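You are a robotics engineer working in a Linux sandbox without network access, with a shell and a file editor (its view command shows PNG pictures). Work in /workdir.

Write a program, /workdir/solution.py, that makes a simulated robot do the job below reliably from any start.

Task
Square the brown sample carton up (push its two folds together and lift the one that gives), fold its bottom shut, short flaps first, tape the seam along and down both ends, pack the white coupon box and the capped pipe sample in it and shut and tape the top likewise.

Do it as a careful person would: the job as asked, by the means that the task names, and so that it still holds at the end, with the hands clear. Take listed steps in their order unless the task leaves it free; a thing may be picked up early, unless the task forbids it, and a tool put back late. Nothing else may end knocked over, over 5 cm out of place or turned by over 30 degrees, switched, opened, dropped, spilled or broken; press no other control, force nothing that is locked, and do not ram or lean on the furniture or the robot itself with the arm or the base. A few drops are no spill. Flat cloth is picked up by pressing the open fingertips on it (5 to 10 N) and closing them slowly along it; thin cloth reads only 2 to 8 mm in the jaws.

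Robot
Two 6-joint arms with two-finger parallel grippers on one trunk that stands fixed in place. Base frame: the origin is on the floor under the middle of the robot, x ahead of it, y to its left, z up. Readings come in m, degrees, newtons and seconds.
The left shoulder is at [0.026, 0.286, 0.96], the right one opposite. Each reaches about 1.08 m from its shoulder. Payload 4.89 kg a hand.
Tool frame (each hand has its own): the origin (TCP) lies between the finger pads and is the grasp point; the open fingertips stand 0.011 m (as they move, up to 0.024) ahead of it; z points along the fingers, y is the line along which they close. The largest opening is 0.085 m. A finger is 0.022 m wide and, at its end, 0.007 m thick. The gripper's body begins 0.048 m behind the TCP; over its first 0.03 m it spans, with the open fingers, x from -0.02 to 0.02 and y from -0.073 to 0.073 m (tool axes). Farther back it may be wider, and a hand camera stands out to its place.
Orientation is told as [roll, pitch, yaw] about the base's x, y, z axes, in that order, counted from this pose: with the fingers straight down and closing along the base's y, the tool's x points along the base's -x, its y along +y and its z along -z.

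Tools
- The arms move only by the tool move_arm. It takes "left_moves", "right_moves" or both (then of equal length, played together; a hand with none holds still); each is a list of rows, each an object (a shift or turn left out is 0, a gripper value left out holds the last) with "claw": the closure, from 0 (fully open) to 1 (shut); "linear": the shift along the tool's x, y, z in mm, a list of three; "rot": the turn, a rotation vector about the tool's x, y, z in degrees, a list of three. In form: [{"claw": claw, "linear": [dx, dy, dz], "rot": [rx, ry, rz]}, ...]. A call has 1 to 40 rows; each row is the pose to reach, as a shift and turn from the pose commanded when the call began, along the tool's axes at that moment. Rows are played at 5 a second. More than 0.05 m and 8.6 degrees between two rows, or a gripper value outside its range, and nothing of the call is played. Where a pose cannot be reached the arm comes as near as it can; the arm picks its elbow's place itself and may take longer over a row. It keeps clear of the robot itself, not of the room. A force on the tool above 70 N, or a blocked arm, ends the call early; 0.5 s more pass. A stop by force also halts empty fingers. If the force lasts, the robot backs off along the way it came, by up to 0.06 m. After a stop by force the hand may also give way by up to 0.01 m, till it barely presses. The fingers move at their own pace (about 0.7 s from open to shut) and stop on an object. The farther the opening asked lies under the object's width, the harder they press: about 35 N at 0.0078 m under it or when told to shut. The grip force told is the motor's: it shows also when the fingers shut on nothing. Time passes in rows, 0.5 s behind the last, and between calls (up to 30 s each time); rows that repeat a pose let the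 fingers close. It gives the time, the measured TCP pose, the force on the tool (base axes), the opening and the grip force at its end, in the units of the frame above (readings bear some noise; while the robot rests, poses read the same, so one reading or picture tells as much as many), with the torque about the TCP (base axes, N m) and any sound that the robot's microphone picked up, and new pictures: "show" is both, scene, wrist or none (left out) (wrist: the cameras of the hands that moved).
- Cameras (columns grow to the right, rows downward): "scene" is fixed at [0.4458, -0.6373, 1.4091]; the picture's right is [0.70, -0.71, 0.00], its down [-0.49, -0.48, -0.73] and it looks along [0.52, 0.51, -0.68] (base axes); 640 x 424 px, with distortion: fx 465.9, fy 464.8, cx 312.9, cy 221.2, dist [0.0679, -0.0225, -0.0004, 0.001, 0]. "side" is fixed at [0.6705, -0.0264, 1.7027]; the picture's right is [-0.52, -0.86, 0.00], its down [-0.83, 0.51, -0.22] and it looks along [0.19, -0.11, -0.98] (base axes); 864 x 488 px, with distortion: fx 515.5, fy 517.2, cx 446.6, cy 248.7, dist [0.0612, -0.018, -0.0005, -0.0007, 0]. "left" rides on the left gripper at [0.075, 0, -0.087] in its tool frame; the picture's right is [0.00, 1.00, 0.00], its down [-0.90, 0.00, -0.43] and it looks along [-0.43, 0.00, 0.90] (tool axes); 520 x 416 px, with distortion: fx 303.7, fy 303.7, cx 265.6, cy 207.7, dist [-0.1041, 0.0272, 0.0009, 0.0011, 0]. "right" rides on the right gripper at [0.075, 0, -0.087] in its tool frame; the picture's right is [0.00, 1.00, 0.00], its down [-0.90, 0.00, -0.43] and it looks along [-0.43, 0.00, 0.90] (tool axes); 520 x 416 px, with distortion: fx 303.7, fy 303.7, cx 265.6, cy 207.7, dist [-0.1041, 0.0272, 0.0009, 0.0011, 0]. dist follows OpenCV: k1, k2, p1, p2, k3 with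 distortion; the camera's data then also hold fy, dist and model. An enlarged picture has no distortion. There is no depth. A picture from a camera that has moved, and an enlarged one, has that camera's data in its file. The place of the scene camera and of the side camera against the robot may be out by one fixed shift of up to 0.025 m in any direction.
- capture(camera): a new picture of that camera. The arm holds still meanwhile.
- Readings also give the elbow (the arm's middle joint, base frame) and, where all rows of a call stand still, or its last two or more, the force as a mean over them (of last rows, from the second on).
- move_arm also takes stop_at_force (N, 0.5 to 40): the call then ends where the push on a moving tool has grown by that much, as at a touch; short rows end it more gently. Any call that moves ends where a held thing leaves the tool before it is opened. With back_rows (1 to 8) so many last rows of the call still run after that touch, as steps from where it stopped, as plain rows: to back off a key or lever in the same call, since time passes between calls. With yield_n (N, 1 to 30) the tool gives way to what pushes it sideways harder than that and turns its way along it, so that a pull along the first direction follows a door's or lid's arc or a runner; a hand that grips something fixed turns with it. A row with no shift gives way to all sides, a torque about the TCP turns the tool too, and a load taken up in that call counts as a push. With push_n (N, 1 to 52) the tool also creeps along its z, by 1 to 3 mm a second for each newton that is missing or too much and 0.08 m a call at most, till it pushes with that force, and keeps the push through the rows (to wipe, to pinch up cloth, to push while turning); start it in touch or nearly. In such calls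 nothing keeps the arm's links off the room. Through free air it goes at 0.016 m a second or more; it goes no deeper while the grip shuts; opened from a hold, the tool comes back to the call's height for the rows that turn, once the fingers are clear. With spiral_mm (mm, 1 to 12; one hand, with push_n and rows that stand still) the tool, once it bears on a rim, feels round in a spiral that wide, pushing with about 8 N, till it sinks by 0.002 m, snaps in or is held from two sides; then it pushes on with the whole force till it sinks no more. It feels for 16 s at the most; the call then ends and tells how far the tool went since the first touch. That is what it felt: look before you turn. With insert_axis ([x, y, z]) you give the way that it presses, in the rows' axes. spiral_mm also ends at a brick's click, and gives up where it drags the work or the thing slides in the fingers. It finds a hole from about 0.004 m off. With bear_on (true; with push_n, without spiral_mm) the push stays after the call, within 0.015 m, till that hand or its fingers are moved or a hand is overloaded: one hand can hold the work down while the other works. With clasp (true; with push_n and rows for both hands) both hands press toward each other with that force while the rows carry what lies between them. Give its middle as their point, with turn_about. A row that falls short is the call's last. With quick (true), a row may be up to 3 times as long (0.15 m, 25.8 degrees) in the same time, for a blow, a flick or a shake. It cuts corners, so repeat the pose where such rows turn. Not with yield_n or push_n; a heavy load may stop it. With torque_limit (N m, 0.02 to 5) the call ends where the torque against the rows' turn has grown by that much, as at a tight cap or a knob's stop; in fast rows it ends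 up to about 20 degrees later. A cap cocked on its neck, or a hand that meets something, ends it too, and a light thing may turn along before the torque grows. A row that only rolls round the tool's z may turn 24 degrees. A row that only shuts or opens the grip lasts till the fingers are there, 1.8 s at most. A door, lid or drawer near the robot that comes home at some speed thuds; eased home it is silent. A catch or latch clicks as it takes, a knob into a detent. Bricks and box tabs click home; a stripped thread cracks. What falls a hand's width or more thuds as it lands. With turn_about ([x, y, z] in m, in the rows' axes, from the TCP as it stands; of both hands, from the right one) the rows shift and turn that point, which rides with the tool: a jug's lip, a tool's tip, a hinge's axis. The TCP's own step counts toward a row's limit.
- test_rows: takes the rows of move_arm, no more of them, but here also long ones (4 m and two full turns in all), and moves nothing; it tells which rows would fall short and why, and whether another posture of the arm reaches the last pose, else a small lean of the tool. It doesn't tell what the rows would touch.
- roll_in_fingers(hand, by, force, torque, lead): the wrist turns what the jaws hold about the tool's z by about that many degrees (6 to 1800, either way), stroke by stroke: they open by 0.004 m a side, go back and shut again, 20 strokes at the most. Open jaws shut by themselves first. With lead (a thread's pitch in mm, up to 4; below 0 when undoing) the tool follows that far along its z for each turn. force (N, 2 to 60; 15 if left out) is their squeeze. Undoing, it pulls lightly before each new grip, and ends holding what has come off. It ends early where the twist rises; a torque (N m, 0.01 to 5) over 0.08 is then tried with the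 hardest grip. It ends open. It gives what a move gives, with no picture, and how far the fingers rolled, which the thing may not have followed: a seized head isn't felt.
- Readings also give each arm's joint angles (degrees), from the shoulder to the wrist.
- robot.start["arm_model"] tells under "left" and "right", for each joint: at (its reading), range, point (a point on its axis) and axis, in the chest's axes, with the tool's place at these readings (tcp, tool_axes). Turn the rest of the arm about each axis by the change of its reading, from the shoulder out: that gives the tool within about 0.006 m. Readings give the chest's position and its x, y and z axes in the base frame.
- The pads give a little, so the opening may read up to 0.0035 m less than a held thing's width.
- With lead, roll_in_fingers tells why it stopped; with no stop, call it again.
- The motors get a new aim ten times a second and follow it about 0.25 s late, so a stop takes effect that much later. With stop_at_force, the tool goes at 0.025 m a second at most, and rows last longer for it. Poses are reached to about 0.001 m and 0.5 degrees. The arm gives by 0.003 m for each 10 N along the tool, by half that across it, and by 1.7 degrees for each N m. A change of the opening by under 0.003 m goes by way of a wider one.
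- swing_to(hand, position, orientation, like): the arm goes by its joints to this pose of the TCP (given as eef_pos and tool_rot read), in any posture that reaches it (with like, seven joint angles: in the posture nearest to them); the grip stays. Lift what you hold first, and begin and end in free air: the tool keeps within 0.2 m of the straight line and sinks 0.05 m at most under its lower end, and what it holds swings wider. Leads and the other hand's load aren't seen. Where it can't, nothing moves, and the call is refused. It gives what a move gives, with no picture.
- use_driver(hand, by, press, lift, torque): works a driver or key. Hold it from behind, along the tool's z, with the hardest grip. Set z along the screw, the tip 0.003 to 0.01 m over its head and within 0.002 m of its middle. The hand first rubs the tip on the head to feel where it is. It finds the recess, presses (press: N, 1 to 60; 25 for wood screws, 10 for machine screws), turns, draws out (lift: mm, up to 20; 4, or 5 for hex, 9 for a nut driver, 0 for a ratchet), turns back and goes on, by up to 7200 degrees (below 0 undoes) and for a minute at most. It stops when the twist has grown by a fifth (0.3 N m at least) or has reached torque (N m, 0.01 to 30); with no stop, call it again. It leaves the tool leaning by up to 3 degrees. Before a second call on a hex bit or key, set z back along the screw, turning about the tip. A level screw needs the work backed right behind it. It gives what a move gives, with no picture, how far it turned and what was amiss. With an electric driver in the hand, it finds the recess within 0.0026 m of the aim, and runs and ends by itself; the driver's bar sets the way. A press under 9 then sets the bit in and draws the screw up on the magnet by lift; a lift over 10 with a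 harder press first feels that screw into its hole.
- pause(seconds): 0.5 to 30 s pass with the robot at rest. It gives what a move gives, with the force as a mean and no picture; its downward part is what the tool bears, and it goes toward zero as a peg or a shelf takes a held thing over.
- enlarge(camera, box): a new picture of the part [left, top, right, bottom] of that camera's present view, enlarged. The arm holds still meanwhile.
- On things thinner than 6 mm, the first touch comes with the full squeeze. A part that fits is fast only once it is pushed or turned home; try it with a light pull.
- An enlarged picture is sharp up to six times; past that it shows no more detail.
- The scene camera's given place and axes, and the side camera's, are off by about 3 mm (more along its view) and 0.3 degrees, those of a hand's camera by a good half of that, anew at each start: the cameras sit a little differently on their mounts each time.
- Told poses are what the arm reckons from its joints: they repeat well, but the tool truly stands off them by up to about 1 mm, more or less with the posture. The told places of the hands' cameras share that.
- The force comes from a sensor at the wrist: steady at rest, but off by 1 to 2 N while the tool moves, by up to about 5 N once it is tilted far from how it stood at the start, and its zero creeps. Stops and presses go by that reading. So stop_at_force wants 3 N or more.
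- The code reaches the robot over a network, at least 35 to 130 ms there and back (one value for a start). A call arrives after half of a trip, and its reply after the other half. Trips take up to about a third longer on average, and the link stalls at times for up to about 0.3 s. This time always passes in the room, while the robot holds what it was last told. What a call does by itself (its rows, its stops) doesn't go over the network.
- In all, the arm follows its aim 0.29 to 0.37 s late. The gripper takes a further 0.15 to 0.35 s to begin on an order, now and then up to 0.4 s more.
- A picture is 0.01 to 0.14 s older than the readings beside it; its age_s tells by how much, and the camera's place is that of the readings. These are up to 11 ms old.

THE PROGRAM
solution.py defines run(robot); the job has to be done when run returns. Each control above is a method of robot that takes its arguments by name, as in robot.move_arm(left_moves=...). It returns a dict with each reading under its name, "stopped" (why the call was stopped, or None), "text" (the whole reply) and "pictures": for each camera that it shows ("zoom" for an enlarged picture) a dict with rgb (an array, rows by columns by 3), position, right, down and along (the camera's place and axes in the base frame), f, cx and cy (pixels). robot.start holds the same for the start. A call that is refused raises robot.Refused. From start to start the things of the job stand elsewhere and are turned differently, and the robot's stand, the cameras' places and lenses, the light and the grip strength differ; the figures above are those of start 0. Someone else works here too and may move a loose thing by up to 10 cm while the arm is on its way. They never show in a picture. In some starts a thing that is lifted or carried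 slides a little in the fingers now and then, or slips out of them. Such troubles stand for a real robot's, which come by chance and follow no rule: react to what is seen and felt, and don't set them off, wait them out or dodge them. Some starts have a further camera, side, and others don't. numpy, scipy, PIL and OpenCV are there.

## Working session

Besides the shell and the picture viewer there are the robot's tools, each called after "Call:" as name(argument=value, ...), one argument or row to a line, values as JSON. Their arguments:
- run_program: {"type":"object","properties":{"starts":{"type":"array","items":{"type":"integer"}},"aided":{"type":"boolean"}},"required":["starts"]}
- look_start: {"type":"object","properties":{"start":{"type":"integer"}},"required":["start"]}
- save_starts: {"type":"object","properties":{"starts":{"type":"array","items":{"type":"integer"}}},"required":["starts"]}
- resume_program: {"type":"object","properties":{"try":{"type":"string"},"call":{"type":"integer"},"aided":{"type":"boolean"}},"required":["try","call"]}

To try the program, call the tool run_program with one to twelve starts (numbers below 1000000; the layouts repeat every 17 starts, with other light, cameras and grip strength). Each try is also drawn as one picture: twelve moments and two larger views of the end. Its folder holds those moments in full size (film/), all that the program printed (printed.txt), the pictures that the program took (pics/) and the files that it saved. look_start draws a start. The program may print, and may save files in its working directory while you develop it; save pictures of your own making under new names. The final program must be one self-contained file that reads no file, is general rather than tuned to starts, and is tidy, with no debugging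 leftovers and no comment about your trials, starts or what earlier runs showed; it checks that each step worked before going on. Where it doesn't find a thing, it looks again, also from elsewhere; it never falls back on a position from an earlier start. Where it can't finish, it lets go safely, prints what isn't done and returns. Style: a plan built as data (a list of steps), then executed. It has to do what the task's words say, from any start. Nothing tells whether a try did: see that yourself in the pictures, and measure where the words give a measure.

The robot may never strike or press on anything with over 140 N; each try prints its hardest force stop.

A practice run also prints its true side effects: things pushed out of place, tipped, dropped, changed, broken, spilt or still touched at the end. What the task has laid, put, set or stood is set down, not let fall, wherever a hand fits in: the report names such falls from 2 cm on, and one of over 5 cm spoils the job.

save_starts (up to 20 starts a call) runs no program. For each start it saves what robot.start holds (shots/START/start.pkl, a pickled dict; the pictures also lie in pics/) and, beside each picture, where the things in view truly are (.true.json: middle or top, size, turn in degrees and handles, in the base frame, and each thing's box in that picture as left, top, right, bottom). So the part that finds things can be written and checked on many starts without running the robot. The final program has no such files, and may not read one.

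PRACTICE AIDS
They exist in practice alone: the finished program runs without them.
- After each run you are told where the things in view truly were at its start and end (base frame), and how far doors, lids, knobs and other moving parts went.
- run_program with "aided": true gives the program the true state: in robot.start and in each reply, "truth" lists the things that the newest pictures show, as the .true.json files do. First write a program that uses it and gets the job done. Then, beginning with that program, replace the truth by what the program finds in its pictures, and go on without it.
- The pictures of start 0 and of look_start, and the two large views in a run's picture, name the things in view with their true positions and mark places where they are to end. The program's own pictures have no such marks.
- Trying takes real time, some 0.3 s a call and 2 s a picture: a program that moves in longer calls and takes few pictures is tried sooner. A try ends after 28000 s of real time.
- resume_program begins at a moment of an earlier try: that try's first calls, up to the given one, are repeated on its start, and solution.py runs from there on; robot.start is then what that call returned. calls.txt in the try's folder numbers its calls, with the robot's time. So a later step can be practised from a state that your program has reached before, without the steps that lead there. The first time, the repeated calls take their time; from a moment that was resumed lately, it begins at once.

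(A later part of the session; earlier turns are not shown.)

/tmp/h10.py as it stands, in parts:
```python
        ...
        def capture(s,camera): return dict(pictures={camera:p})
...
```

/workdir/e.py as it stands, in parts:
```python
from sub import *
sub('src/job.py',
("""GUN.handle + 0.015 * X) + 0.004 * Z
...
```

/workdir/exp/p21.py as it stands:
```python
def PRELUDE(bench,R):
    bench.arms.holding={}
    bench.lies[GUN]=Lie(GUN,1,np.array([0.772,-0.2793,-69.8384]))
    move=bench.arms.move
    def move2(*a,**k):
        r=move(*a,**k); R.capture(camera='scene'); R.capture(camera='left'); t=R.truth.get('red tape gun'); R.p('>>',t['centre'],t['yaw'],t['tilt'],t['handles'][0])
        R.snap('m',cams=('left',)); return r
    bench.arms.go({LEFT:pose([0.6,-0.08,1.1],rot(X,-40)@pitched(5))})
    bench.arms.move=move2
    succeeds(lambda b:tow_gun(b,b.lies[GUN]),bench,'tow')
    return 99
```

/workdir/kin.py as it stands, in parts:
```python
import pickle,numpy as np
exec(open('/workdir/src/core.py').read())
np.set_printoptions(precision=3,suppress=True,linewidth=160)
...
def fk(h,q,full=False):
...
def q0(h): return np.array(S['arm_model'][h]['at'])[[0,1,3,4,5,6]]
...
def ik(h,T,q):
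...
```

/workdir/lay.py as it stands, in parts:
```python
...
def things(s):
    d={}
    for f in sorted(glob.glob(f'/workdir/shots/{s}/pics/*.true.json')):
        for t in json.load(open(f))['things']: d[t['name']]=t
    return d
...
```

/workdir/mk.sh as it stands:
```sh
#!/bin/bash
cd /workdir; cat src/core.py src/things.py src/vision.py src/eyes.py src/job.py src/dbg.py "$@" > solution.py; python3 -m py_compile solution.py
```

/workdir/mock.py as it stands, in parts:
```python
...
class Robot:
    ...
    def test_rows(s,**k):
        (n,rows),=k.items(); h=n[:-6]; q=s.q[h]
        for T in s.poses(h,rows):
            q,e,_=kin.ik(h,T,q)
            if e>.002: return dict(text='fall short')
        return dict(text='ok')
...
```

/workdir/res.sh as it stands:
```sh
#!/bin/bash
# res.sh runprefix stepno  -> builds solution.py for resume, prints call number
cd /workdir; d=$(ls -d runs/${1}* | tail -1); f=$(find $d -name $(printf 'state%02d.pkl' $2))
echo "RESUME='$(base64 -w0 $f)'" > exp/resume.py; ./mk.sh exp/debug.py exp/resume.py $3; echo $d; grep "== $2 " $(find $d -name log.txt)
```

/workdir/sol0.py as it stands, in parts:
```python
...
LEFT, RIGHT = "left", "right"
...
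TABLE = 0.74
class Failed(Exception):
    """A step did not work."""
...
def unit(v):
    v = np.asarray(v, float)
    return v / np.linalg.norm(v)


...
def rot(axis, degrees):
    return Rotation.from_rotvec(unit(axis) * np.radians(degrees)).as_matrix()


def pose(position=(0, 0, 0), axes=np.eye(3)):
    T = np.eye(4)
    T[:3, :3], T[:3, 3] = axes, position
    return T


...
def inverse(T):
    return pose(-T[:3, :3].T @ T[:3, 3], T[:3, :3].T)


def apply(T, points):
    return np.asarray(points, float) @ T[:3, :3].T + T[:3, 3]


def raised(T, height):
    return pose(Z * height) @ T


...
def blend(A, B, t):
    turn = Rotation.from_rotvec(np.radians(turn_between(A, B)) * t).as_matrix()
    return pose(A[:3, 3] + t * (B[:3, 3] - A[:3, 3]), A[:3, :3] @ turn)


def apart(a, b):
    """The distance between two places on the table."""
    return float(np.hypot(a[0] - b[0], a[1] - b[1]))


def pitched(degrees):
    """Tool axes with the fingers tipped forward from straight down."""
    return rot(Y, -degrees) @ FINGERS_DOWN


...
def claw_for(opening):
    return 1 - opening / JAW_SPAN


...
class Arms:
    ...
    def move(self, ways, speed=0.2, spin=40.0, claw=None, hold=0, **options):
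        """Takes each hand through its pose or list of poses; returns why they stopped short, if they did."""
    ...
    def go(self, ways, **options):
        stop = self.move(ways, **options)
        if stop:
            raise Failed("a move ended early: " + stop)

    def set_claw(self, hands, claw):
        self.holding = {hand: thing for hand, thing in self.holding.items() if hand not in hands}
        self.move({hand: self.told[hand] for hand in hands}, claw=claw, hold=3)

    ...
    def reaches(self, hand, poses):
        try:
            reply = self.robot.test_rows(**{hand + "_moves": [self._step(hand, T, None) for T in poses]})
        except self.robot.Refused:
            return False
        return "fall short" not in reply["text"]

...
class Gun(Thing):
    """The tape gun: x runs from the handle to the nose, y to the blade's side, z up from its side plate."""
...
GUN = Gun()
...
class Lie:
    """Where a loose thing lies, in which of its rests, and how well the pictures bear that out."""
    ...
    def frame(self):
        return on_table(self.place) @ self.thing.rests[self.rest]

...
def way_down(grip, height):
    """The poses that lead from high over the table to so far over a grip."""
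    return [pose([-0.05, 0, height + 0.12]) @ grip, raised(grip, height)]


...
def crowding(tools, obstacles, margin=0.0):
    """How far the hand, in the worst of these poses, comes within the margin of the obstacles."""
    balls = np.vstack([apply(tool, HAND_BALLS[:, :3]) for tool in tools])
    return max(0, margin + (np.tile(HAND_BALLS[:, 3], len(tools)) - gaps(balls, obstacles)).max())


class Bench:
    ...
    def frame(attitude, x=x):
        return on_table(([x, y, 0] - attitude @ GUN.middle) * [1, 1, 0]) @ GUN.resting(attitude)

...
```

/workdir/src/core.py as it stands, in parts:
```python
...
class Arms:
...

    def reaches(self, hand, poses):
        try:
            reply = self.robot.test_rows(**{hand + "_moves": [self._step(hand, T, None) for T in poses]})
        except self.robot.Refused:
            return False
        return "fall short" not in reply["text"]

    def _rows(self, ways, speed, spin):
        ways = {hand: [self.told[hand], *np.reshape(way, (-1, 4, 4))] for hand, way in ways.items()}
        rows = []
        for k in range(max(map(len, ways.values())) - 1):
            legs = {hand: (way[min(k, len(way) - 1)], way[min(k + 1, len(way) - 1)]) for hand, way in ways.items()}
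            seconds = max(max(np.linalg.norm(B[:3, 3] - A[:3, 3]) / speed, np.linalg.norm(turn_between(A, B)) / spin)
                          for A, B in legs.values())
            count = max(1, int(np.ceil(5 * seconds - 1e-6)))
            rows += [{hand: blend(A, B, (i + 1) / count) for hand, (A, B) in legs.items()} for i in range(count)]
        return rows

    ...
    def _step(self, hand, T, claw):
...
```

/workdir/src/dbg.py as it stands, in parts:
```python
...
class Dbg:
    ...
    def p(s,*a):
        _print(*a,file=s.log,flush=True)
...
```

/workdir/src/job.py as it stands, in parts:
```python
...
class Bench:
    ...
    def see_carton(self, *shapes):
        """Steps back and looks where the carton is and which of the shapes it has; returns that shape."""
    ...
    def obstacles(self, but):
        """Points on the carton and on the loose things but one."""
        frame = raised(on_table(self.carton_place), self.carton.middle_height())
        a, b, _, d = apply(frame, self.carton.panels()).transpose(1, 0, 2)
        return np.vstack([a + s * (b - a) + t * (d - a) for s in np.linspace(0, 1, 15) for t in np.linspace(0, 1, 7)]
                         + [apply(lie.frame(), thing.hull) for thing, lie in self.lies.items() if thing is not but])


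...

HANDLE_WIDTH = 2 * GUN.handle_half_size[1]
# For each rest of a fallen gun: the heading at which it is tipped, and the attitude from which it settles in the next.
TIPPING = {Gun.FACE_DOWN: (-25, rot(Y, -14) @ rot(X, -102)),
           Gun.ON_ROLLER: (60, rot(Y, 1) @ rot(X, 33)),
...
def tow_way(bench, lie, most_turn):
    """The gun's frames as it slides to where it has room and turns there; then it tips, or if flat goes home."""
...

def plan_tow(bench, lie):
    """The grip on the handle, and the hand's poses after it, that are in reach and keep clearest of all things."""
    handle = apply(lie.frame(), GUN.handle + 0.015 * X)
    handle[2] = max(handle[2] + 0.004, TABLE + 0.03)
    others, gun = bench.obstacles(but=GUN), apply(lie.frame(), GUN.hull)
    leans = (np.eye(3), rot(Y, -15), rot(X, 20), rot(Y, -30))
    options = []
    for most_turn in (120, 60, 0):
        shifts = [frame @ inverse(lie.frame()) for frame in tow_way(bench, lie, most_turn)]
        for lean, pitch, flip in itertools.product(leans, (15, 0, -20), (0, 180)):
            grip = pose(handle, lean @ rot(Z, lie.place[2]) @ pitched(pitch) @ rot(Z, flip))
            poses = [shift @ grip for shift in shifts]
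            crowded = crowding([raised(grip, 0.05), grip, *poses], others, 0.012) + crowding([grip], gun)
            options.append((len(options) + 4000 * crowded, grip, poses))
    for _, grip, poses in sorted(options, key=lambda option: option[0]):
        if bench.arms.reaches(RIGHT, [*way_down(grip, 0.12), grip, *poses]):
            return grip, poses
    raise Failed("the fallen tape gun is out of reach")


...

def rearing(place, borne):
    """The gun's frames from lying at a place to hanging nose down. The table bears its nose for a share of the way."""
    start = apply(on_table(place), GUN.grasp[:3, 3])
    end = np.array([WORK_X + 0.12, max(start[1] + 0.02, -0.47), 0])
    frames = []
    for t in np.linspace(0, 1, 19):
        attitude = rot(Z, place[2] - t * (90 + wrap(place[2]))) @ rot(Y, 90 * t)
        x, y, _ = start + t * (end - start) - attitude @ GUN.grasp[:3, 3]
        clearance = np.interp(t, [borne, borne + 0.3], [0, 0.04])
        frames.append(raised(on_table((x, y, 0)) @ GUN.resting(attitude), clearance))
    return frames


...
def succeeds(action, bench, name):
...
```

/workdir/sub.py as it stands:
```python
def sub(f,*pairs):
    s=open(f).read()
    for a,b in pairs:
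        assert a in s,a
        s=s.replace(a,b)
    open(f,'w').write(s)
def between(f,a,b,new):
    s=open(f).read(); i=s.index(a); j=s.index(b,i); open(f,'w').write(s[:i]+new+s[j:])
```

View /workdir/v/a.png

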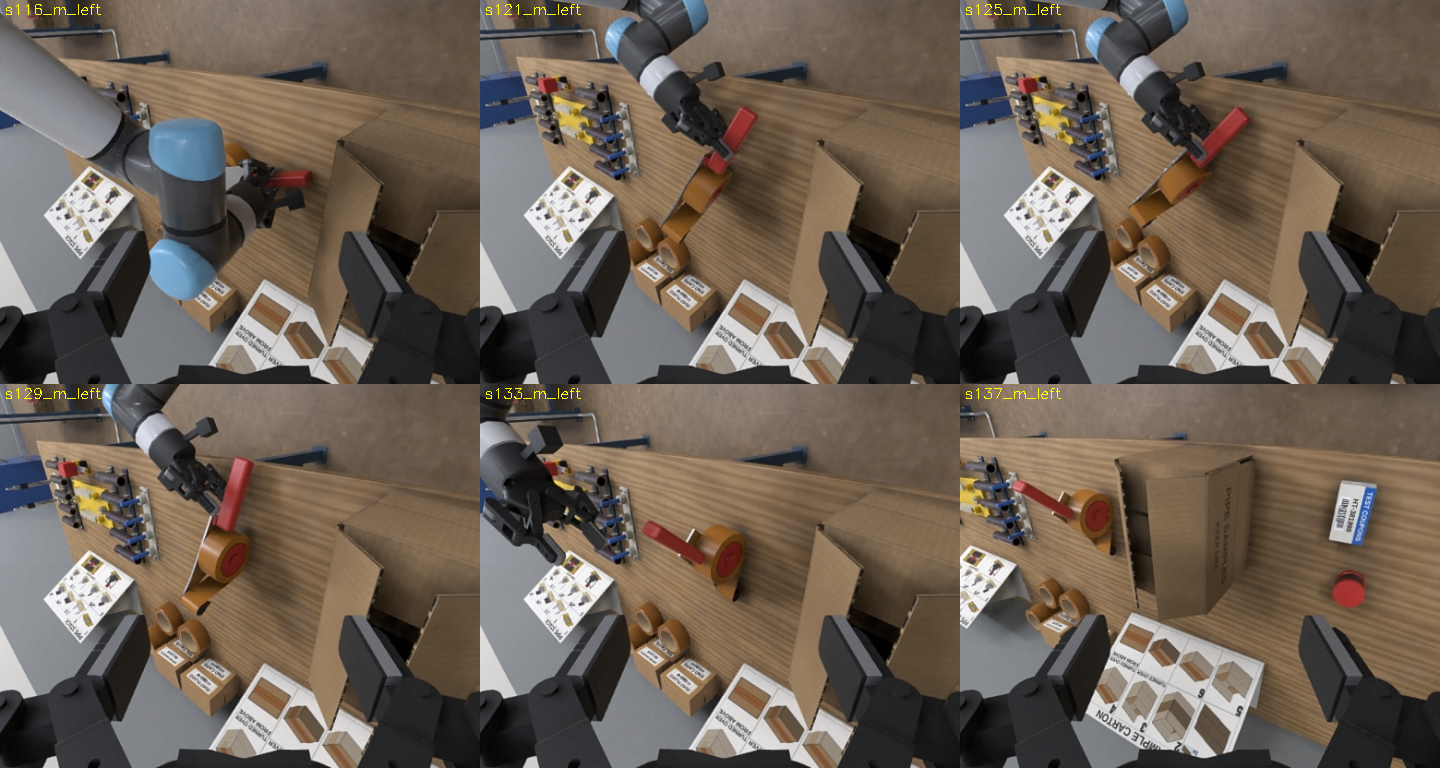

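```bash
cd /workdir
cat src/{core,things,vision,eyes,job}.py > sol0.py; cat > t10.py <<'E'
from sol0 import *
import kin
class B: pass
b=B(); b.gun_home=np.array([0.735,-0.343,11]); b.carton_place=np.array([0.725,-0.04,0])
lie=Lie(GUN,3,np.array([1.078,-0.262,162.3]))
handle = apply(lie.frame(), GUN.handle + 0.015 * X); handle[2] = max(handle[2] + 0.004, TABLE + 0.03)
gun=apply(lie.frame(), GUN.hull)
for (i,lean), pitch, flip in itertools.product(enumerate((np.eye(3), rot(Y, -15), rot(X, 20), rot(Y, -30))), (15, 0, -20), (0, 180)):
    grip = pose(handle, lean @ rot(Z, lie.place[2]) @ pitched(pitch) @ rot(Z, flip))
    q=kin.q0('right');A=kin.fk('right',q);w=0
    for T in [*way_down(grip,.12),grip]:
        for t in np.linspace(0,1,12): q,e,_=kin.ik('right',blend(A,T,t),q); w=max(w,e)
        A=T
    print(i,pitch,flip,grip[:3,2],round(crowding([grip],gun),3),round(w,3))
E
python3 t10.py; sed -n '/^314 /,/^316 /p' runs/056_start31/calls.txt
```

```text
0 15 0 [-0.247  0.079 -0.966] 0 2.955
0 15 180 [-0.247  0.079 -0.966] 0 2.945
0 0 0 [ 0.  0. -1.] 0 2.447
0 0 180 [ 0.  0. -1.] 0 2.458
0 -20 0 [ 0.326 -0.104 -0.94 ] 0 0.421
0 -20 180 [ 0.326 -0.104 -0.94 ] 0.008 0.421
1 15 0 [ 0.012  0.079 -0.997] 0 3.152
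1 15 180 [ 0.012  0.079 -0.997] 0 2.965
1 0 0 [ 0.259  0.    -0.966] 0 0.52
1 0 180 [ 0.259  0.    -0.966] 0.009 0.647
1 -20 0 [ 0.558 -0.104 -0.823] 0.007 0.0
1 -20 180 [ 0.558 -0.104 -0.823] 0.007 0.0
2 15 0 [-0.247  0.404 -0.881] 0 3.017
2 15 180 [-0.247  0.404 -0.881] 0 2.896
2 0 0 [ 0.     0.342 -0.94 ] 0 3.146
2 0 180 [ 0.     0.342 -0.94 ] 0 3.119
2 -20 0 [ 0.326  0.224 -0.919] 0 0.38
2 -20 180 [ 0.326  0.224 -0.919] 0.017 0.38
3 15 0 [ 0.269  0.079 -0.96 ] 0 0.513
3 15 180 [ 0.269  0.079 -0.96 ] 0.013 0.525
3 0 0 [ 0.5    0.    -0.866] 0 0.0
3 0 180 [ 0.5    0.    -0.866] 0.013 0.0
3 -20 0 [ 0.752 -0.104 -0.651] 0.033 0.0
3 -20 180 [ 0.752 -0.104 -0.651] 0.033 0.0
314 693.7 s move_arm
315 698.1 s move_arm
316 700.3 s move_arm
```

```bash
cd /workdir && cat sub.py && python3 - <<'E'
from sub import *
between('src/job.py','def plan_tow(','def rearing(','''def tow_holds(lie):
    """The points at which the gun can be gripped from above, its width there, and how far it may be turned so."""
    handle = apply(lie.frame(), GUN.handle + 0.025 * X)
    handle[2] = max(handle[2] + 0.004, TABLE + 0.03)
    holds = [(handle, 2 * abs(GUN.rests[lie.rest][1, :3]) @ GUN.handle_half_size, turn) for turn in (120, 60, 0)]
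    if lie.rest not in (Gun.FLAT, Gun.FACE_DOWN):
        holds.append((apply(lie.frame(), GUN.roll + ROLL_WIDTH / 2 * Z) + 0.035 * Z, ROLL_WIDTH, 0))
    return holds


def plan_tow(bench, lie):
    """The grip, its width and the hand's poses after it that are in easy reach and keep clearest of all things."""
    others, gun = bench.obstacles(but=GUN), apply(lie.frame(), GUN.hull)
    leans = (np.eye(3), rot(Y, -15), rot(X, 20), rot(Y, -30))
    options = []
    for point, width, most_turn in tow_holds(lie):
        shifts = [frame @ inverse(lie.frame()) for frame in tow_way(bench, lie, most_turn)]
        stretch = max(0, apart(point, bench.arms.feet[RIGHT]) - 0.97)
        for lean, pitch, flip in itertools.product(leans, (15, 0, -20), (0, 180)):
            grip = pose(point, lean @ rot(Z, lie.place[2]) @ pitched(pitch) @ rot(Z, flip))
            poses = [shift @ grip for shift in shifts]
            crowded = crowding([raised(grip, 0.05), grip, *poses], others, 0.012) + crowding([grip], gun)
            options.append((len(options) + 4000 * crowded + 1500 * stretch, grip, width, poses))
    for _, grip, width, poses in sorted(options, key=lambda option: option[0]):
        if bench.arms.reaches(RIGHT, [*way_down(grip, 0.12), grip, *poses]):
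            return grip, width, poses
    raise Failed("the fallen tape gun is out of reach")


def tow_gun(bench, lie):
    """Slides the gun homeward and turns it; if it has fallen over, tips it one rest nearer to flat."""
    arms = bench.arms
    grip, width, poses = plan_tow(bench, lie)
    arms.go({RIGHT: way_down(grip, 0.12)}, claw=claw_for(max(0.07, width + 0.03)), hold=1)
    arms.go({RIGHT: grip}, stop_at_force=10)
    arms.grip([RIGHT], GUN, width)
    stop = arms.move({RIGHT: poses}, spin=15, stop_at_force=15, hold=1)
    towed = arms.told[RIGHT] @ inverse(grip) @ lie.frame()
    bench.lies[GUN] = replace(lie, place=np.array([*towed[:2, 3], np.degrees(np.arctan2(towed[1, 0], towed[0, 0]))]))
    arms.set_claw([RIGHT], claw_for(max(0.064, width + 0.03)))
    x, y, z = arms.told[RIGHT][:3, 2]
    arms.move({RIGHT: pose(-0.085 * unit([x, y, z * abs(z)])) @ arms.told[RIGHT]}, speed=0.05)
    if stop:
        raise Failed("towing the gun ended early: " + stop)
    bench.see_carton()


''')
sub('src/job.py',('HANDLE_WIDTH = 2 * GUN.handle_half_size[1]','HANDLE_WIDTH, ROLL_WIDTH = 2 * GUN.handle_half_size[1], 0.054'),('rot(Y, -14) @ rot(X, -102)','rot(Y, -16) @ rot(X, -103)'))
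E
grep -n 'def plan_tow\|def rearing\|def tow_holds' src/job.py; ./res.sh 056_start21 8 exp/p21.py
```

```text
def sub(f,*pairs):
    s=open(f).read()
    for a,b in pairs:
        assert a in s,a
        s=s.replace(a,b)
    open(f,'w').write(s)
def between(f,a,b,new):
    s=open(f).read(); i=s.index(a); j=s.index(b,i); open(f,'w').write(s[:i]+new+s[j:])
508:def tow_holds(lie):
518:def plan_tow(bench, lie):
555:def rearing(place, borne):
runs/056_start21
== 8 tape the bottom @102
```

Call:
resume_program(
  try="056_start21",
  call=479,
  aided=true,
)

```text
start 21: the program ran to its end; ended at 1254 s after 37 calls; force stops 0; side effects: none; picture: runs/058_start21/film.png
truly, at the start (base frame, m): brown sample carton middle [0.857, -0.057, 0.742], turned -83.0 degrees; white coupon box middle [0.998, 0.248, 0.756], turned -28.0 degrees; brown sample carton inside top [0.813, -0.062, 0.818], turned -83.0 degrees; capped pipe sample middle [0.815, 0.23, 0.762], turned -21.0 degrees; brown sample carton back bottom flap middle [0.787, -0.216, 0.751], turned to 0.0 degrees (shut 90.0, open 0.0); brown sample carton front bottom flap middle [0.769, -0.067, 0.742], turned to 0.0 degrees (shut 90.0, open 0.0); brown sample carton left bottom flap middle [0.768, -0.032, 0.748], turned to 0.0 degrees (shut 90.0, open 0.0); brown sample carton back wall middle [0.875, -0.205, 0.751], turned to 178.0 degrees (shut 90.0, open 0.0); red tape gun middle [0.844, -0.395, 0.769], turned -12.0 degrees; brown sample carton left wall middle [0.853, -0.022, 0.748], turned to 2.0 degrees (shut 90.0, open 0.0)
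truly, at the end (base frame, m): brown sample carton middle [0.729, 0.031, 0.866], turned 179.0 degrees; white coupon box middle [0.685, 0.203, 0.756], turned 1.0 degrees; brown sample carton inside top [0.728, -0.046, 0.911], turned 179.0 degrees; capped pipe sample middle [0.815, 0.23, 0.762], turned -21.0 degrees; brown sample carton back bottom flap middle [0.721, -0.094, 0.942], turned to 48.7 degrees (shut 90.0, open 0.0); brown sample carton front bottom flap middle [0.729, 0.002, 0.942], turned to 48.7 degrees (shut 90.0, open 0.0); brown sample carton right bottom flap middle [0.651, -0.047, 0.911], turned to 93.7 degrees (shut 90.0, open 0.0); brown sample carton back wall middle [0.721, -0.123, 0.866], turned to 92.6 degrees (shut 90.0, open 0.0); brown sample carton right wall middle [0.613, -0.045, 0.866], turned to 87.4 degrees (shut 90.0, open 0.0); brown sample carton left bottom flap middle [0.799, -0.045, 0.913], turned to 90.0 degrees (shut 90.0, open 0.0); brown sample carton left wall middle [0.837, -0.047, 0.866], turned to 87.4 degrees (shut 90.0, open 0.0); brown sample carton back top flap middle [0.721, -0.123, 0.778], turned to 0.4 degrees (shut 90.0, open 0.0); brown sample carton front top flap middle [0.729, 0.03, 0.778], turned to 1.1 degrees (shut 90.0, open 0.0); red tape gun middle [0.77, -0.372, 0.789], turned -37.0 degrees; brown sample carton right top flap middle [0.613, -0.045, 0.782], turned to -0.0 degrees (shut 90.0, open 0.0)
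truly, parts that move: brown sample carton back bottom flap turns from 90 (shut) to 0 (open) degrees: 0 at the start, 0 to 48.7 on the way, 48.7 at the end; brown sample carton front bottom flap turns from 90 (shut) to 0 (open) degrees: 0 at the start, 0 to 48.7 on the way, 48.7 at the end; brown sample carton left bottom flap turns from 90 (shut) to 0 (open) degrees: 0 at the start, 0 to 90 on the way, 90 at the end; brown sample carton back wall turns from 90 (shut) to 0 (open) degrees: 178 at the start, 92.6 to 178 on the way, 92.6 at the end; brown sample carton left wall turns from 90 (shut) to 0 (open) degrees: 2 at the start, 2 to 87.4 on the way, 87.4 at the end; brown sample carton right bottom flap turns from 90 (shut) to 0 (open) degrees: 93.7 at the start, 93.7 to 93.7 on the way, 93.7 at the end; brown sample carton right wall turns from 90 (shut) to 0 (open) degrees: 87.4 at the start, 87.4 to 87.4 on the way, 87.4 at the end; brown sample carton back top flap turns from 90 (shut) to 0 (open) degrees: 0.4 at the start, 0.4 to 0.4 on the way, 0.4 at the end
('DONE',)
```

```bash
cd /workdir; d=$(dirname $(find runs/058_start21 -name log.txt)); sed 's/W=87.*//' $d/log.txt | grep -v snap | cut -c1-150 | sed -n 9,18p
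cat > exp/p31.py <<'E'
def PRELUDE(bench,R):
    bench.arms.holding={}
    bench.lies[GUN]=Lie(GUN,3,np.array([1.078,-0.262,162.283]))
    move=bench.arms.move
    def move2(*a,**k):
        r=move(*a,**k)
        if k.get('claw')!=0.0:
            R.capture(camera='scene'); R.capture(camera='left'); R.capture(camera='right'); t=R.truth.get('red tape gun'); R.p('>>',t['centre'],t['yaw'],t['tilt'],t['handles'][0])
        return r
    bench.arms.move=move2
    succeeds(lambda b:tow_gun(b,b.lies[GUN]),bench,'tow') and succeeds(right_gun,bench,'right')
    return 99
E
./res.sh 056_start31 8 exp/p31.py
```

```text
#117  R[718,-337,804] F[-0.9,-0.4,-3.5] o22.0 
#118  R[716,-341,799] F[-0.4,-0.1,-3.7] o22.0 
>> [0.776, -0.367, 0.797] -26.0 103 [0.692, -0.322, 0.789]
#122  R[716,-341,799] F[-0.4,-0.6,0.5] o64.0 
>> [0.77, -0.372, 0.789] -37.0 90 [0.696, -0.315, 0.772]
#126  R[661,-406,801] F[-0.6,0.4,-0.1] o64.0 
>> [0.77, -0.372, 0.789] -37.0 90 [0.696, -0.315, 0.772]
#130  L[601,-81,1101] F[-0.8,-0.5,1.6] o85.1 R[662,-406,1040] F[0.2,-0.7,0.6] o64.0 
>> [0.77, -0.372, 0.789] -37.0 90 [0.696, -0.315, 0.772]
#134  L[635,158,1160] F[-0.6,-0.1,1.4] o85.1 R[635,-242,1160] F[-0.8,0.2,0.4] o85.1 
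runs/056_start31
== 8 tape the bottom @112
```

Call:
resume_program(
  try="056_start31",
  call=284,
  aided=true,
)

```text
start 31: the program ran to its end; ended at 811 s after 119 calls; force stops 0; side effects: none; picture: runs/059_start31/film.png
truly, at the start (base frame, m): brown sample carton middle [0.815, 0.071, 0.742], turned -84.0 degrees; white coupon box middle [0.946, 0.244, 0.756], turned 60.0 degrees; brown sample carton inside top [0.771, 0.067, 0.818], turned -84.0 degrees; capped pipe sample middle [0.801, 0.246, 0.762], turned 120.0 degrees; brown sample carton back bottom flap middle [0.741, -0.087, 0.751], turned to 0.0 degrees (shut 90.0, open 0.0); brown sample carton right bottom flap middle [0.749, -0.121, 0.744], turned to -0.0 degrees (shut 90.0, open 0.0); brown sample carton front bottom flap middle [0.727, 0.063, 0.742], turned to 0.0 degrees (shut 90.0, open 0.0); brown sample carton left bottom flap middle [0.727, 0.098, 0.748], turned to 0.0 degrees (shut 90.0, open 0.0); brown sample carton back wall middle [0.83, -0.078, 0.751], turned to 178.0 degrees (shut 90.0, open 0.0); brown sample carton left wall middle [0.812, 0.106, 0.748], turned to 2.0 degrees (shut 90.0, open 0.0); red tape gun middle [0.824, -0.308, 0.769], turned 11.0 degrees
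truly, at the end (base frame, m): brown sample carton middle [0.726, 0.038, 0.866], turned -180.0 degrees; white coupon box middle [0.805, 0.305, 0.756], turned 0.0 degrees; brown sample carton inside top [0.727, -0.039, 0.911], turned -180.0 degrees; capped pipe sample middle [0.684, 0.305, 0.762], turned 130.0 degrees; red tape gun middle [0.779, -0.36, 0.789], turned 169.0 degrees; brown sample carton back wall middle [0.723, -0.116, 0.866], turned to 91.7 degrees (shut 90.0, open 0.0); brown sample carton back top flap middle [0.723, -0.114, 0.778], turned to 2.5 degrees (shut 90.0, open 0.0); spare tape roll middle [1.14, -0.53, 0.764], turned 30.0 degrees; brown sample carton back bottom flap middle [0.723, -0.086, 0.941], turned to 51.9 degrees (shut 90.0, open 0.0); brown sample carton left wall middle [0.836, -0.039, 0.866], turned to 88.3 degrees (shut 90.0, open 0.0); brown sample carton front bottom flap middle [0.726, 0.009, 0.943], turned to 47.6 degrees (shut 90.0, open 0.0); blue stake middle [0.843, -0.71, 0.783], turned -90.0 degrees; blue stake middle [0.898, -0.71, 0.783], turned -90.0 degrees; brown sample carton left bottom flap middle [0.798, -0.038, 0.911], turned to 94.1 degrees (shut 90.0, open 0.0); brown sample carton left top flap middle [0.836, -0.039, 0.782], turned to 1.3 degrees (shut 90.0, open 0.0); blue stake middle [0.788, -0.71, 0.783], turned -90.0 degrees
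truly, parts that move: brown sample carton back bottom flap turns from 90 (shut) to 0 (open) degrees: 0 at the start, 0 to 90.4 on the way, 51.9 at the end; brown sample carton right bottom flap turns from 90 (shut) to 0 (open) degrees: -0 at the start, -0.6 to 166.6 on the way, 90.3 at the end; brown sample carton front bottom flap turns from 90 (shut) to 0 (open) degrees: 0 at the start, 0 to 90.5 on the way, 47.6 at the end; brown sample carton left bottom flap turns from 90 (shut) to 0 (open) degrees: 0 at the start, -2.2 to 172 on the way, 94.1 at the end; brown sample carton back wall turns from 90 (shut) to 0 (open) degrees: 178 at the start, 45 to 178 on the way, 91.7 at the end; brown sample carton left wall turns from 90 (shut) to 0 (open) degrees: 2 at the start, 2 to 135 on the way, 88.3 at the end; brown sample carton left top flap turns from 90 (shut) to 0 (open) degrees: 0 at the start, 0 to 2.7 on the way, 1.3 at the end; brown sample carton front top flap turns from 90 (shut) to 0 (open) degrees: 0 at the start, -0.2 to 2.2 on the way, 1.3 at the end
("Trouble at 'right': towing the gun ended early: the pose is out of reach",)
('DONE',)
```

```bash
cd /workdir; d=$(dirname $(find runs/059_start31 -name log.txt)); sed 's/W=88.*//' $d/log.txt | grep -v 'snap\|look' | uniq -f1 -c | cut -c1-230 | tail -42 | head -38; python3 -c "
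import kin; print(kin.LIM, kin.q0('right'))"
```

```text
      1 #153  R[947,-249,829] F[2.8,2.0,0.0] o85.3 
      1 >> [0.977, -0.26, 0.792] 161.0 90 [1.067, -0.291, 0.781]
      1 #157  R[947,-249,831] F[2.3,2.3,2.8] o57.3 g27 
      1 >> [0.976, -0.26, 0.792] 164.0 90 [1.067, -0.286, 0.78]
      1 #161  R[747,-353,831] F[5.2,1.9,1.7] o56.7 
      1 >> [0.776, -0.364, 0.792] 164.0 90 [0.867, -0.39, 0.78]
      1 #165  R[747,-353,830] F[2.0,2.1,-1.0] o84.9 
      1 >> [0.776, -0.364, 0.792] 164.0 90 [0.867, -0.39, 0.78]
      1 #169  R[718,-343,910] F[2.5,2.2,-1.9] o84.9 
      1 >> [0.78, -0.365, 0.789] 164.0 90 [0.87, -0.39, 0.772]
      1 #173  L[636,260,1160] F[0.9,-0.3,-1.6] o85.3 R[717,-344,1040] F[2.7,1.9,-1.2] o84.9 
      1 >> [0.78, -0.365, 0.789] 164.0 90 [0.87, -0.39, 0.772]
      1 #177  L[635,261,1160] F[0.5,-0.1,-1.5] o85.3 R[639,-148,1153] F[3.3,0.2,-0.8] o84.9 
      1 #178  L[635,261,1160] F[0.4,0.1,-0.7] o85.3 R[636,-140,1159] F[3.0,1.3,-1.0] o84.9 
      1 #181  R[636,-140,1159] F[3.0,0.8,-0.5] o84.9 
      1 >> [0.78, -0.365, 0.789] 164.0 90 [0.87, -0.39, 0.772]
      1 #185  R[649,-366,1060] F[1.7,1.4,-0.7] o84.9 
      1 #188  R[649,-365,1060] F[1.8,1.6,-0.2] o84.9 
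      1 >> [0.78, -0.365, 0.789] 164.0 90 [0.87, -0.39, 0.772]
      1 #192  R[650,-243,1060] F[0.5,1.3,-1.3] o84.9 
      1 #194  R[650,-243,1060] F[-0.2,0.8,-0.8] o84.9 
      1 >> [0.78, -0.365, 0.789] 164.0 90 [0.87, -0.39, 0.772]
      1 #198  R[648,-546,1060] F[3.3,0.5,-1.3] o84.9 
      1 #200  R[648,-546,1060] F[3.3,0.7,-1.2] o84.9 
      1 >> [0.78, -0.365, 0.789] 164.0 90 [0.87, -0.39, 0.772]
      1 #204  R[649,-366,1060] F[1.6,0.7,-0.4] o84.9 
      1 #206 test_rows 
      1 #207  R[788,-385,1029] F[-0.8,0.7,0.0] o70.7 
      1 #208  R[844,-387,907] F[-0.9,-1.1,-0.1] o70.7 
      1 >> [0.78, -0.365, 0.789] 164.0 90 [0.87, -0.39, 0.772]
      1 #212  R[844,-387,787] F[-0.5,-0.5,0.1] o70.7 
      1 >> [0.78, -0.365, 0.789] 164.0 90 [0.87, -0.39, 0.772]
      1 #216  R[844,-387,787] F[-0.2,-0.9,1.1] o34.1 g28 
      1 >> [0.779, -0.369, 0.789] 165.0 90 [0.869, -0.394, 0.772]
      1 #220  R[846,-373,788] F[-1.2,-1.4,-0.1] o34.1 | right hand out of reach, approached as far as the arm can: row 5 (row 5: joint 6 at its end (1 is at the shoulder); short by 0.003 m and 6.0 degrees) 
      1 >> [0.779, -0.359, 0.79] 168.0 90 [0.87, -0.378, 0.774]
      1 #224  R[846,-373,788] F[-1.2,-0.3,0.1] o64.5 
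      1 >> [0.779, -0.36, 0.789] 169.0 90 [0.871, -0.378, 0.772]
[[-170.  170.]
 [ -95.  112.]
 [   2.  164.]
 [ -66.  273.]
 [-170.  170.]
 [-175.  175.]] [  4.73   7.51 103.58 111.21  90.12   4.73]
```

```bash
cd /workdir && python3 - <<'E'
from sub import *
between('src/core.py','    def reaches(','    def _rows(','''    def reaches(self, hand, poses):
        """Whether the hand can follow the poses without winding its wrist past half a turn."""
        steps = [self._step(hand, T, None) for T in poses]
        if any(np.linalg.norm(np.subtract(a["rot"], b["rot"])) > 180 for a, b in zip(steps, steps[1:])):
            return False
        try:
            return "fall short" not in self.robot.test_rows(**{hand + "_moves": steps})["text"]
        except self.robot.Refused:
            return False

''')
E
cat src/{core,things,vision,eyes,job}.py > solution.py; awk 'length>120' solution.py; python3 -m pyflakes solution.py 2>&1 | head; python3 mock.py 2>&1 | tail -4; cp solution.py old/final_060.py
```

```text
python3.13: No module named pyflakes
!! CRASH
  reach right ['succeeds', 'stand_up', 'go'] [ 0.58  -0.258  0.792] 0.016
The carton is packed, shut and taped.
mock calls 288
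```

```bash
rm -f /tmp/mock/log.txt
```

```text
(no output)
```

Call:
run_program(
  starts=[124,125,126,127,128,129,130,131,132,133,134,135],
)

```text
start 124: the program ran to its end; ended at 892 s after 402 calls; force stops 0; side effects: none; picture: runs/060_start124/film.png
truly, at the start (base frame, m): brown sample carton middle [0.765, -0.081, 0.742], turned -55.0 degrees; white coupon box middle [0.888, 0.122, 0.756], turned -102.0 degrees; brown sample carton inside top [0.729, -0.106, 0.818], turned -55.0 degrees; capped pipe sample middle [0.744, 0.186, 0.762], turned -25.0 degrees; brown sample carton back bottom flap middle [0.777, -0.255, 0.751], turned to 0.0 degrees (shut 90.0, open 0.0); brown sample carton right bottom flap middle [0.801, -0.281, 0.744], turned to -0.0 degrees (shut 90.0, open 0.0); brown sample carton front bottom flap middle [0.692, -0.131, 0.742], turned to 0.0 degrees (shut 90.0, open 0.0); brown sample carton left bottom flap middle [0.676, -0.1, 0.748], turned to 0.0 degrees (shut 90.0, open 0.0); brown sample carton back wall middle [0.851, -0.204, 0.751], turned to 178.0 degrees (shut 90.0, open 0.0); brown sample carton right wall middle [0.871, -0.233, 0.744], turned to 2.0 degrees (shut 90.0, open 0.0); brown sample carton left wall middle [0.745, -0.052, 0.748], turned to 2.0 degrees (shut 90.0, open 0.0); red tape gun middle [0.876, -0.468, 0.769], turned 26.0 degrees; brown sample carton back top flap middle [0.924, -0.154, 0.751], turned to 0.0 degrees (shut 90.0, open 0.0); brown sample carton front top flap middle [0.839, -0.03, 0.742], turned to 0.0 degrees (shut 90.0, open 0.0); brown sample carton left top flap middle [0.815, -0.004, 0.748], turned to 0.0 degrees (shut 90.0, open 0.0)
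truly, at the end (base frame, m): brown sample carton middle [0.722, 0.024, 0.792], turned 1.0 degrees; white coupon box middle [0.724, -0.086, 0.763], turned -178.0 degrees; brown sample carton inside top [0.724, -0.053, 0.748], turned 1.0 degrees; capped pipe sample middle [0.724, -0.019, 0.765], turned 170.0 degrees; brown sample carton back top flap middle [0.728, -0.091, 0.843], turned to 90.2 degrees (shut 90.0, open 0.0); brown sample carton front top flap middle [0.723, -0.014, 0.843], turned to 90.4 degrees (shut 90.0, open 0.0); brown sample carton left top flap middle [0.652, -0.053, 0.838], turned to 91.9 degrees (shut 90.0, open 0.0); brown sample carton back wall middle [0.729, -0.129, 0.792], turned to 91.3 degrees (shut 90.0, open 0.0); brown sample carton right top flap middle [0.799, -0.052, 0.838], turned to 92.4 degrees (shut 90.0, open 0.0); brown sample carton left wall middle [0.614, -0.055, 0.792], turned to 88.7 degrees (shut 90.0, open 0.0)
truly, parts that move: brown sample carton back bottom flap turns from 90 (shut) to 0 (open) degrees: 0 at the start, 0 to 90.5 on the way, 90 at the end; brown sample carton right bottom flap turns from 90 (shut) to 0 (open) degrees: -0 at the start, -0.2 to 166.6 on the way, 89.7 at the end; brown sample carton front bottom flap turns from 90 (shut) to 0 (open) degrees: 0 at the start, -0.6 to 90.5 on the way, 90 at the end; brown sample carton left bottom flap turns from 90 (shut) to 0 (open) degrees: 0 at the start, -3.2 to 171.2 on the way, 89.7 at the end; brown sample carton back wall turns from 90 (shut) to 0 (open) degrees: 178 at the start, 45 to 178 on the way, 91.3 at the end; brown sample carton right wall turns from 90 (shut) to 0 (open) degrees: 2 at the start, 2 to 135 on the way, 88.7 at the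 end; brown sample carton left wall turns from 90 (shut) to 0 (open) degrees: 2 at the start, 2 to 135 on the way, 88.7 at the end; brown sample carton back top flap turns from 90 (shut) to 0 (open) degrees: 0 at the start, 0 to 90.4 on the way, 90.2 at the end
The carton is packed, shut and taped.

start 125: the program ran to its end; ended at 1244 s after 514 calls; force stops 0; side effects: none; picture: runs/060_start125/film.png
truly, at the start (base frame, m): white coupon box middle [0.94, 0.062, 0.756], turned -16.0 degrees; brown sample carton inside top [0.767, -0.114, 0.818], turned -117.0 degrees; capped pipe sample middle [0.783, 0.182, 0.762], turned -20.0 degrees; brown sample carton back wall middle [0.739, -0.268, 0.751], turned to 178.0 degrees (shut 90.0, open 0.0); brown sample carton back bottom flap middle [0.659, -0.228, 0.751], turned to 0.0 degrees (shut 90.0, open 0.0); brown sample carton back top flap middle [0.818, -0.308, 0.751], turned to 0.0 degrees (shut 90.0, open 0.0); brown sample carton front bottom flap middle [0.727, -0.094, 0.742], turned to 0.0 degrees (shut 90.0, open 0.0); brown sample carton left wall middle [0.822, -0.103, 0.748], turned to 2.0 degrees (shut 90.0, open 0.0); brown sample carton left bottom flap middle [0.746, -0.064, 0.748], turned to 0.0 degrees (shut 90.0, open 0.0); brown sample carton front top flap middle [0.886, -0.174, 0.742], turned to 0.0 degrees (shut 90.0, open 0.0); brown sample carton left top flap middle [0.898, -0.141, 0.748], turned to 0.0 degrees (shut 90.0, open 0.0); red tape gun middle [0.818, -0.575, 0.769], turned 17.0 degrees
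truly, at the end (base frame, m): brown sample carton middle [0.722, 0.025, 0.792], turned 2.0 degrees; white coupon box middle [0.727, -0.09, 0.763], turned -177.0 degrees; brown sample carton inside top [0.724, -0.052, 0.748], turned 2.0 degrees; capped pipe sample middle [0.725, -0.013, 0.765], turned 170.0 degrees; brown sample carton front top flap middle [0.723, -0.013, 0.843], turned to 90.4 degrees (shut 90.0, open 0.0); brown sample carton back top flap middle [0.732, -0.09, 0.843], turned to 90.1 degrees (shut 90.0, open 0.0); brown sample carton left top flap middle [0.654, -0.053, 0.838], turned to 91.1 degrees (shut 90.0, open 0.0); brown sample carton back wall middle [0.733, -0.128, 0.792], turned to 92.3 degrees (shut 90.0, open 0.0); brown sample carton right top flap middle [0.801, -0.051, 0.838], turned to 92.4 degrees (shut 90.0, open 0.0); brown sample carton left wall middle [0.615, -0.056, 0.792], turned to 87.7 degrees (shut 90.0, open 0.0)
truly, parts that move: brown sample carton back wall turns from 90 (shut) to 0 (open) degrees: 178 at the start, 45 to 178 on the way, 92.3 at the end; brown sample carton back bottom flap turns from 90 (shut) to 0 (open) degrees: 0 at the start, 0 to 90.4 on the way, 90 at the end; brown sample carton back top flap turns from 90 (shut) to 0 (open) degrees: 0 at the start, -0.2 to 90.4 on the way, 90.1 at the end; brown sample carton front bottom flap turns from 90 (shut) to 0 (open) degrees: 0 at the start, -0.5 to 90.4 on the way, 90 at the end; brown sample carton left wall turns from 90 (shut) to 0 (open) degrees: 2 at the start, 2 to 135 on the way, 87.7 at the end; brown sample carton left bottom flap turns from 90 (shut) to 0 (open) degrees: 0 at the start, -2.6 to 168.3 on the way, 89.7 at the end; brown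 sample carton front top flap turns from 90 (shut) to 0 (open) degrees: 0 at the start, -0.3 to 90.4 on the way, 90.4 at the end; brown sample carton left top flap turns from 90 (shut) to 0 (open) degrees: 0 at the start, 0 to 168.1 on the way, 91.1 at the end
Trouble at 'tape the bottom': the gun's handle does not show in the hand
Trouble at 'tape the bottom': the carton does not have the shape that it should
The carton is packed, shut and taped.

start 126: the program ran to its end; ended at 881 s after 415 calls; force stops 0; side effects: none; picture: runs/060_start126/film.png
truly, at the start (base frame, m): brown sample carton middle [0.804, -0.144, 0.742], turned -80.0 degrees; white coupon box middle [0.867, 0.025, 0.756], turned -179.0 degrees; brown sample carton inside top [0.76, -0.152, 0.818], turned -80.0 degrees; capped pipe sample middle [0.691, 0.097, 0.762], turned -112.0 degrees; brown sample carton front bottom flap middle [0.716, -0.159, 0.742], turned to 0.0 degrees (shut 90.0, open 0.0); brown sample carton left bottom flap middle [0.714, -0.124, 0.748], turned to 0.0 degrees (shut 90.0, open 0.0); brown sample carton back bottom flap middle [0.741, -0.307, 0.751], turned to 0.0 degrees (shut 90.0, open 0.0); brown sample carton right bottom flap middle [0.751, -0.341, 0.744], turned to -0.0 degrees (shut 90.0, open 0.0); brown sample carton left wall middle [0.798, -0.11, 0.748], turned to 2.0 degrees (shut 90.0, open 0.0); brown sample carton back wall middle [0.829, -0.292, 0.751], turned to 178.0 degrees (shut 90.0, open 0.0)
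truly, at the end (base frame, m): brown sample carton middle [0.722, 0.025, 0.792], turned 1.0 degrees; white coupon box middle [0.735, -0.091, 0.763], turned 3.0 degrees; brown sample carton inside top [0.724, -0.052, 0.748], turned 1.0 degrees; capped pipe sample middle [0.73, -0.014, 0.765], turned 87.0 degrees; brown sample carton front top flap middle [0.723, -0.013, 0.843], turned to 90.4 degrees (shut 90.0, open 0.0); brown sample carton back top flap middle [0.73, -0.09, 0.843], turned to 90.1 degrees (shut 90.0, open 0.0); brown sample carton left top flap middle [0.653, -0.052, 0.839], turned to 90.7 degrees (shut 90.0, open 0.0); brown sample carton back wall middle [0.731, -0.128, 0.792], turned to 92.2 degrees (shut 90.0, open 0.0); brown sample carton right top flap middle [0.8, -0.051, 0.838], turned to 92.1 degrees (shut 90.0, open 0.0); brown sample carton left wall middle [0.615, -0.054, 0.792], turned to 87.8 degrees (shut 90.0, open 0.0)
truly, parts that move: brown sample carton front bottom flap turns from 90 (shut) to 0 (open) degrees: 0 at the start, -0.3 to 90.4 on the way, 90 at the end; brown sample carton left bottom flap turns from 90 (shut) to 0 (open) degrees: 0 at the start, -2.3 to 167.1 on the way, 89.7 at the end; brown sample carton back bottom flap turns from 90 (shut) to 0 (open) degrees: 0 at the start, 0 to 90.4 on the way, 90 at the end; brown sample carton right bottom flap turns from 90 (shut) to 0 (open) degrees: -0 at the start, -0.7 to 169.6 on the way, 89.7 at the end; brown sample carton left wall turns from 90 (shut) to 0 (open) degrees: 2 at the start, 2 to 135 on the way, 87.8 at the end; brown sample carton back wall turns from 90 (shut) to 0 (open) degrees: 178 at the start, 45 to 178 on the way, 92.2 at the end; brown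 sample carton left top flap turns from 90 (shut) to 0 (open) degrees: 0 at the start, 0 to 166.6 on the way, 90.7 at the end; brown sample carton front top flap turns from 90 (shut) to 0 (open) degrees: 0 at the start, 0 to 90.4 on the way, 90.4 at the end
The carton is packed, shut and taped.

start 127: the program ran to its end; ended at 964 s after 441 calls; force stops 0; side effects: none; picture: runs/060_start127/film.png
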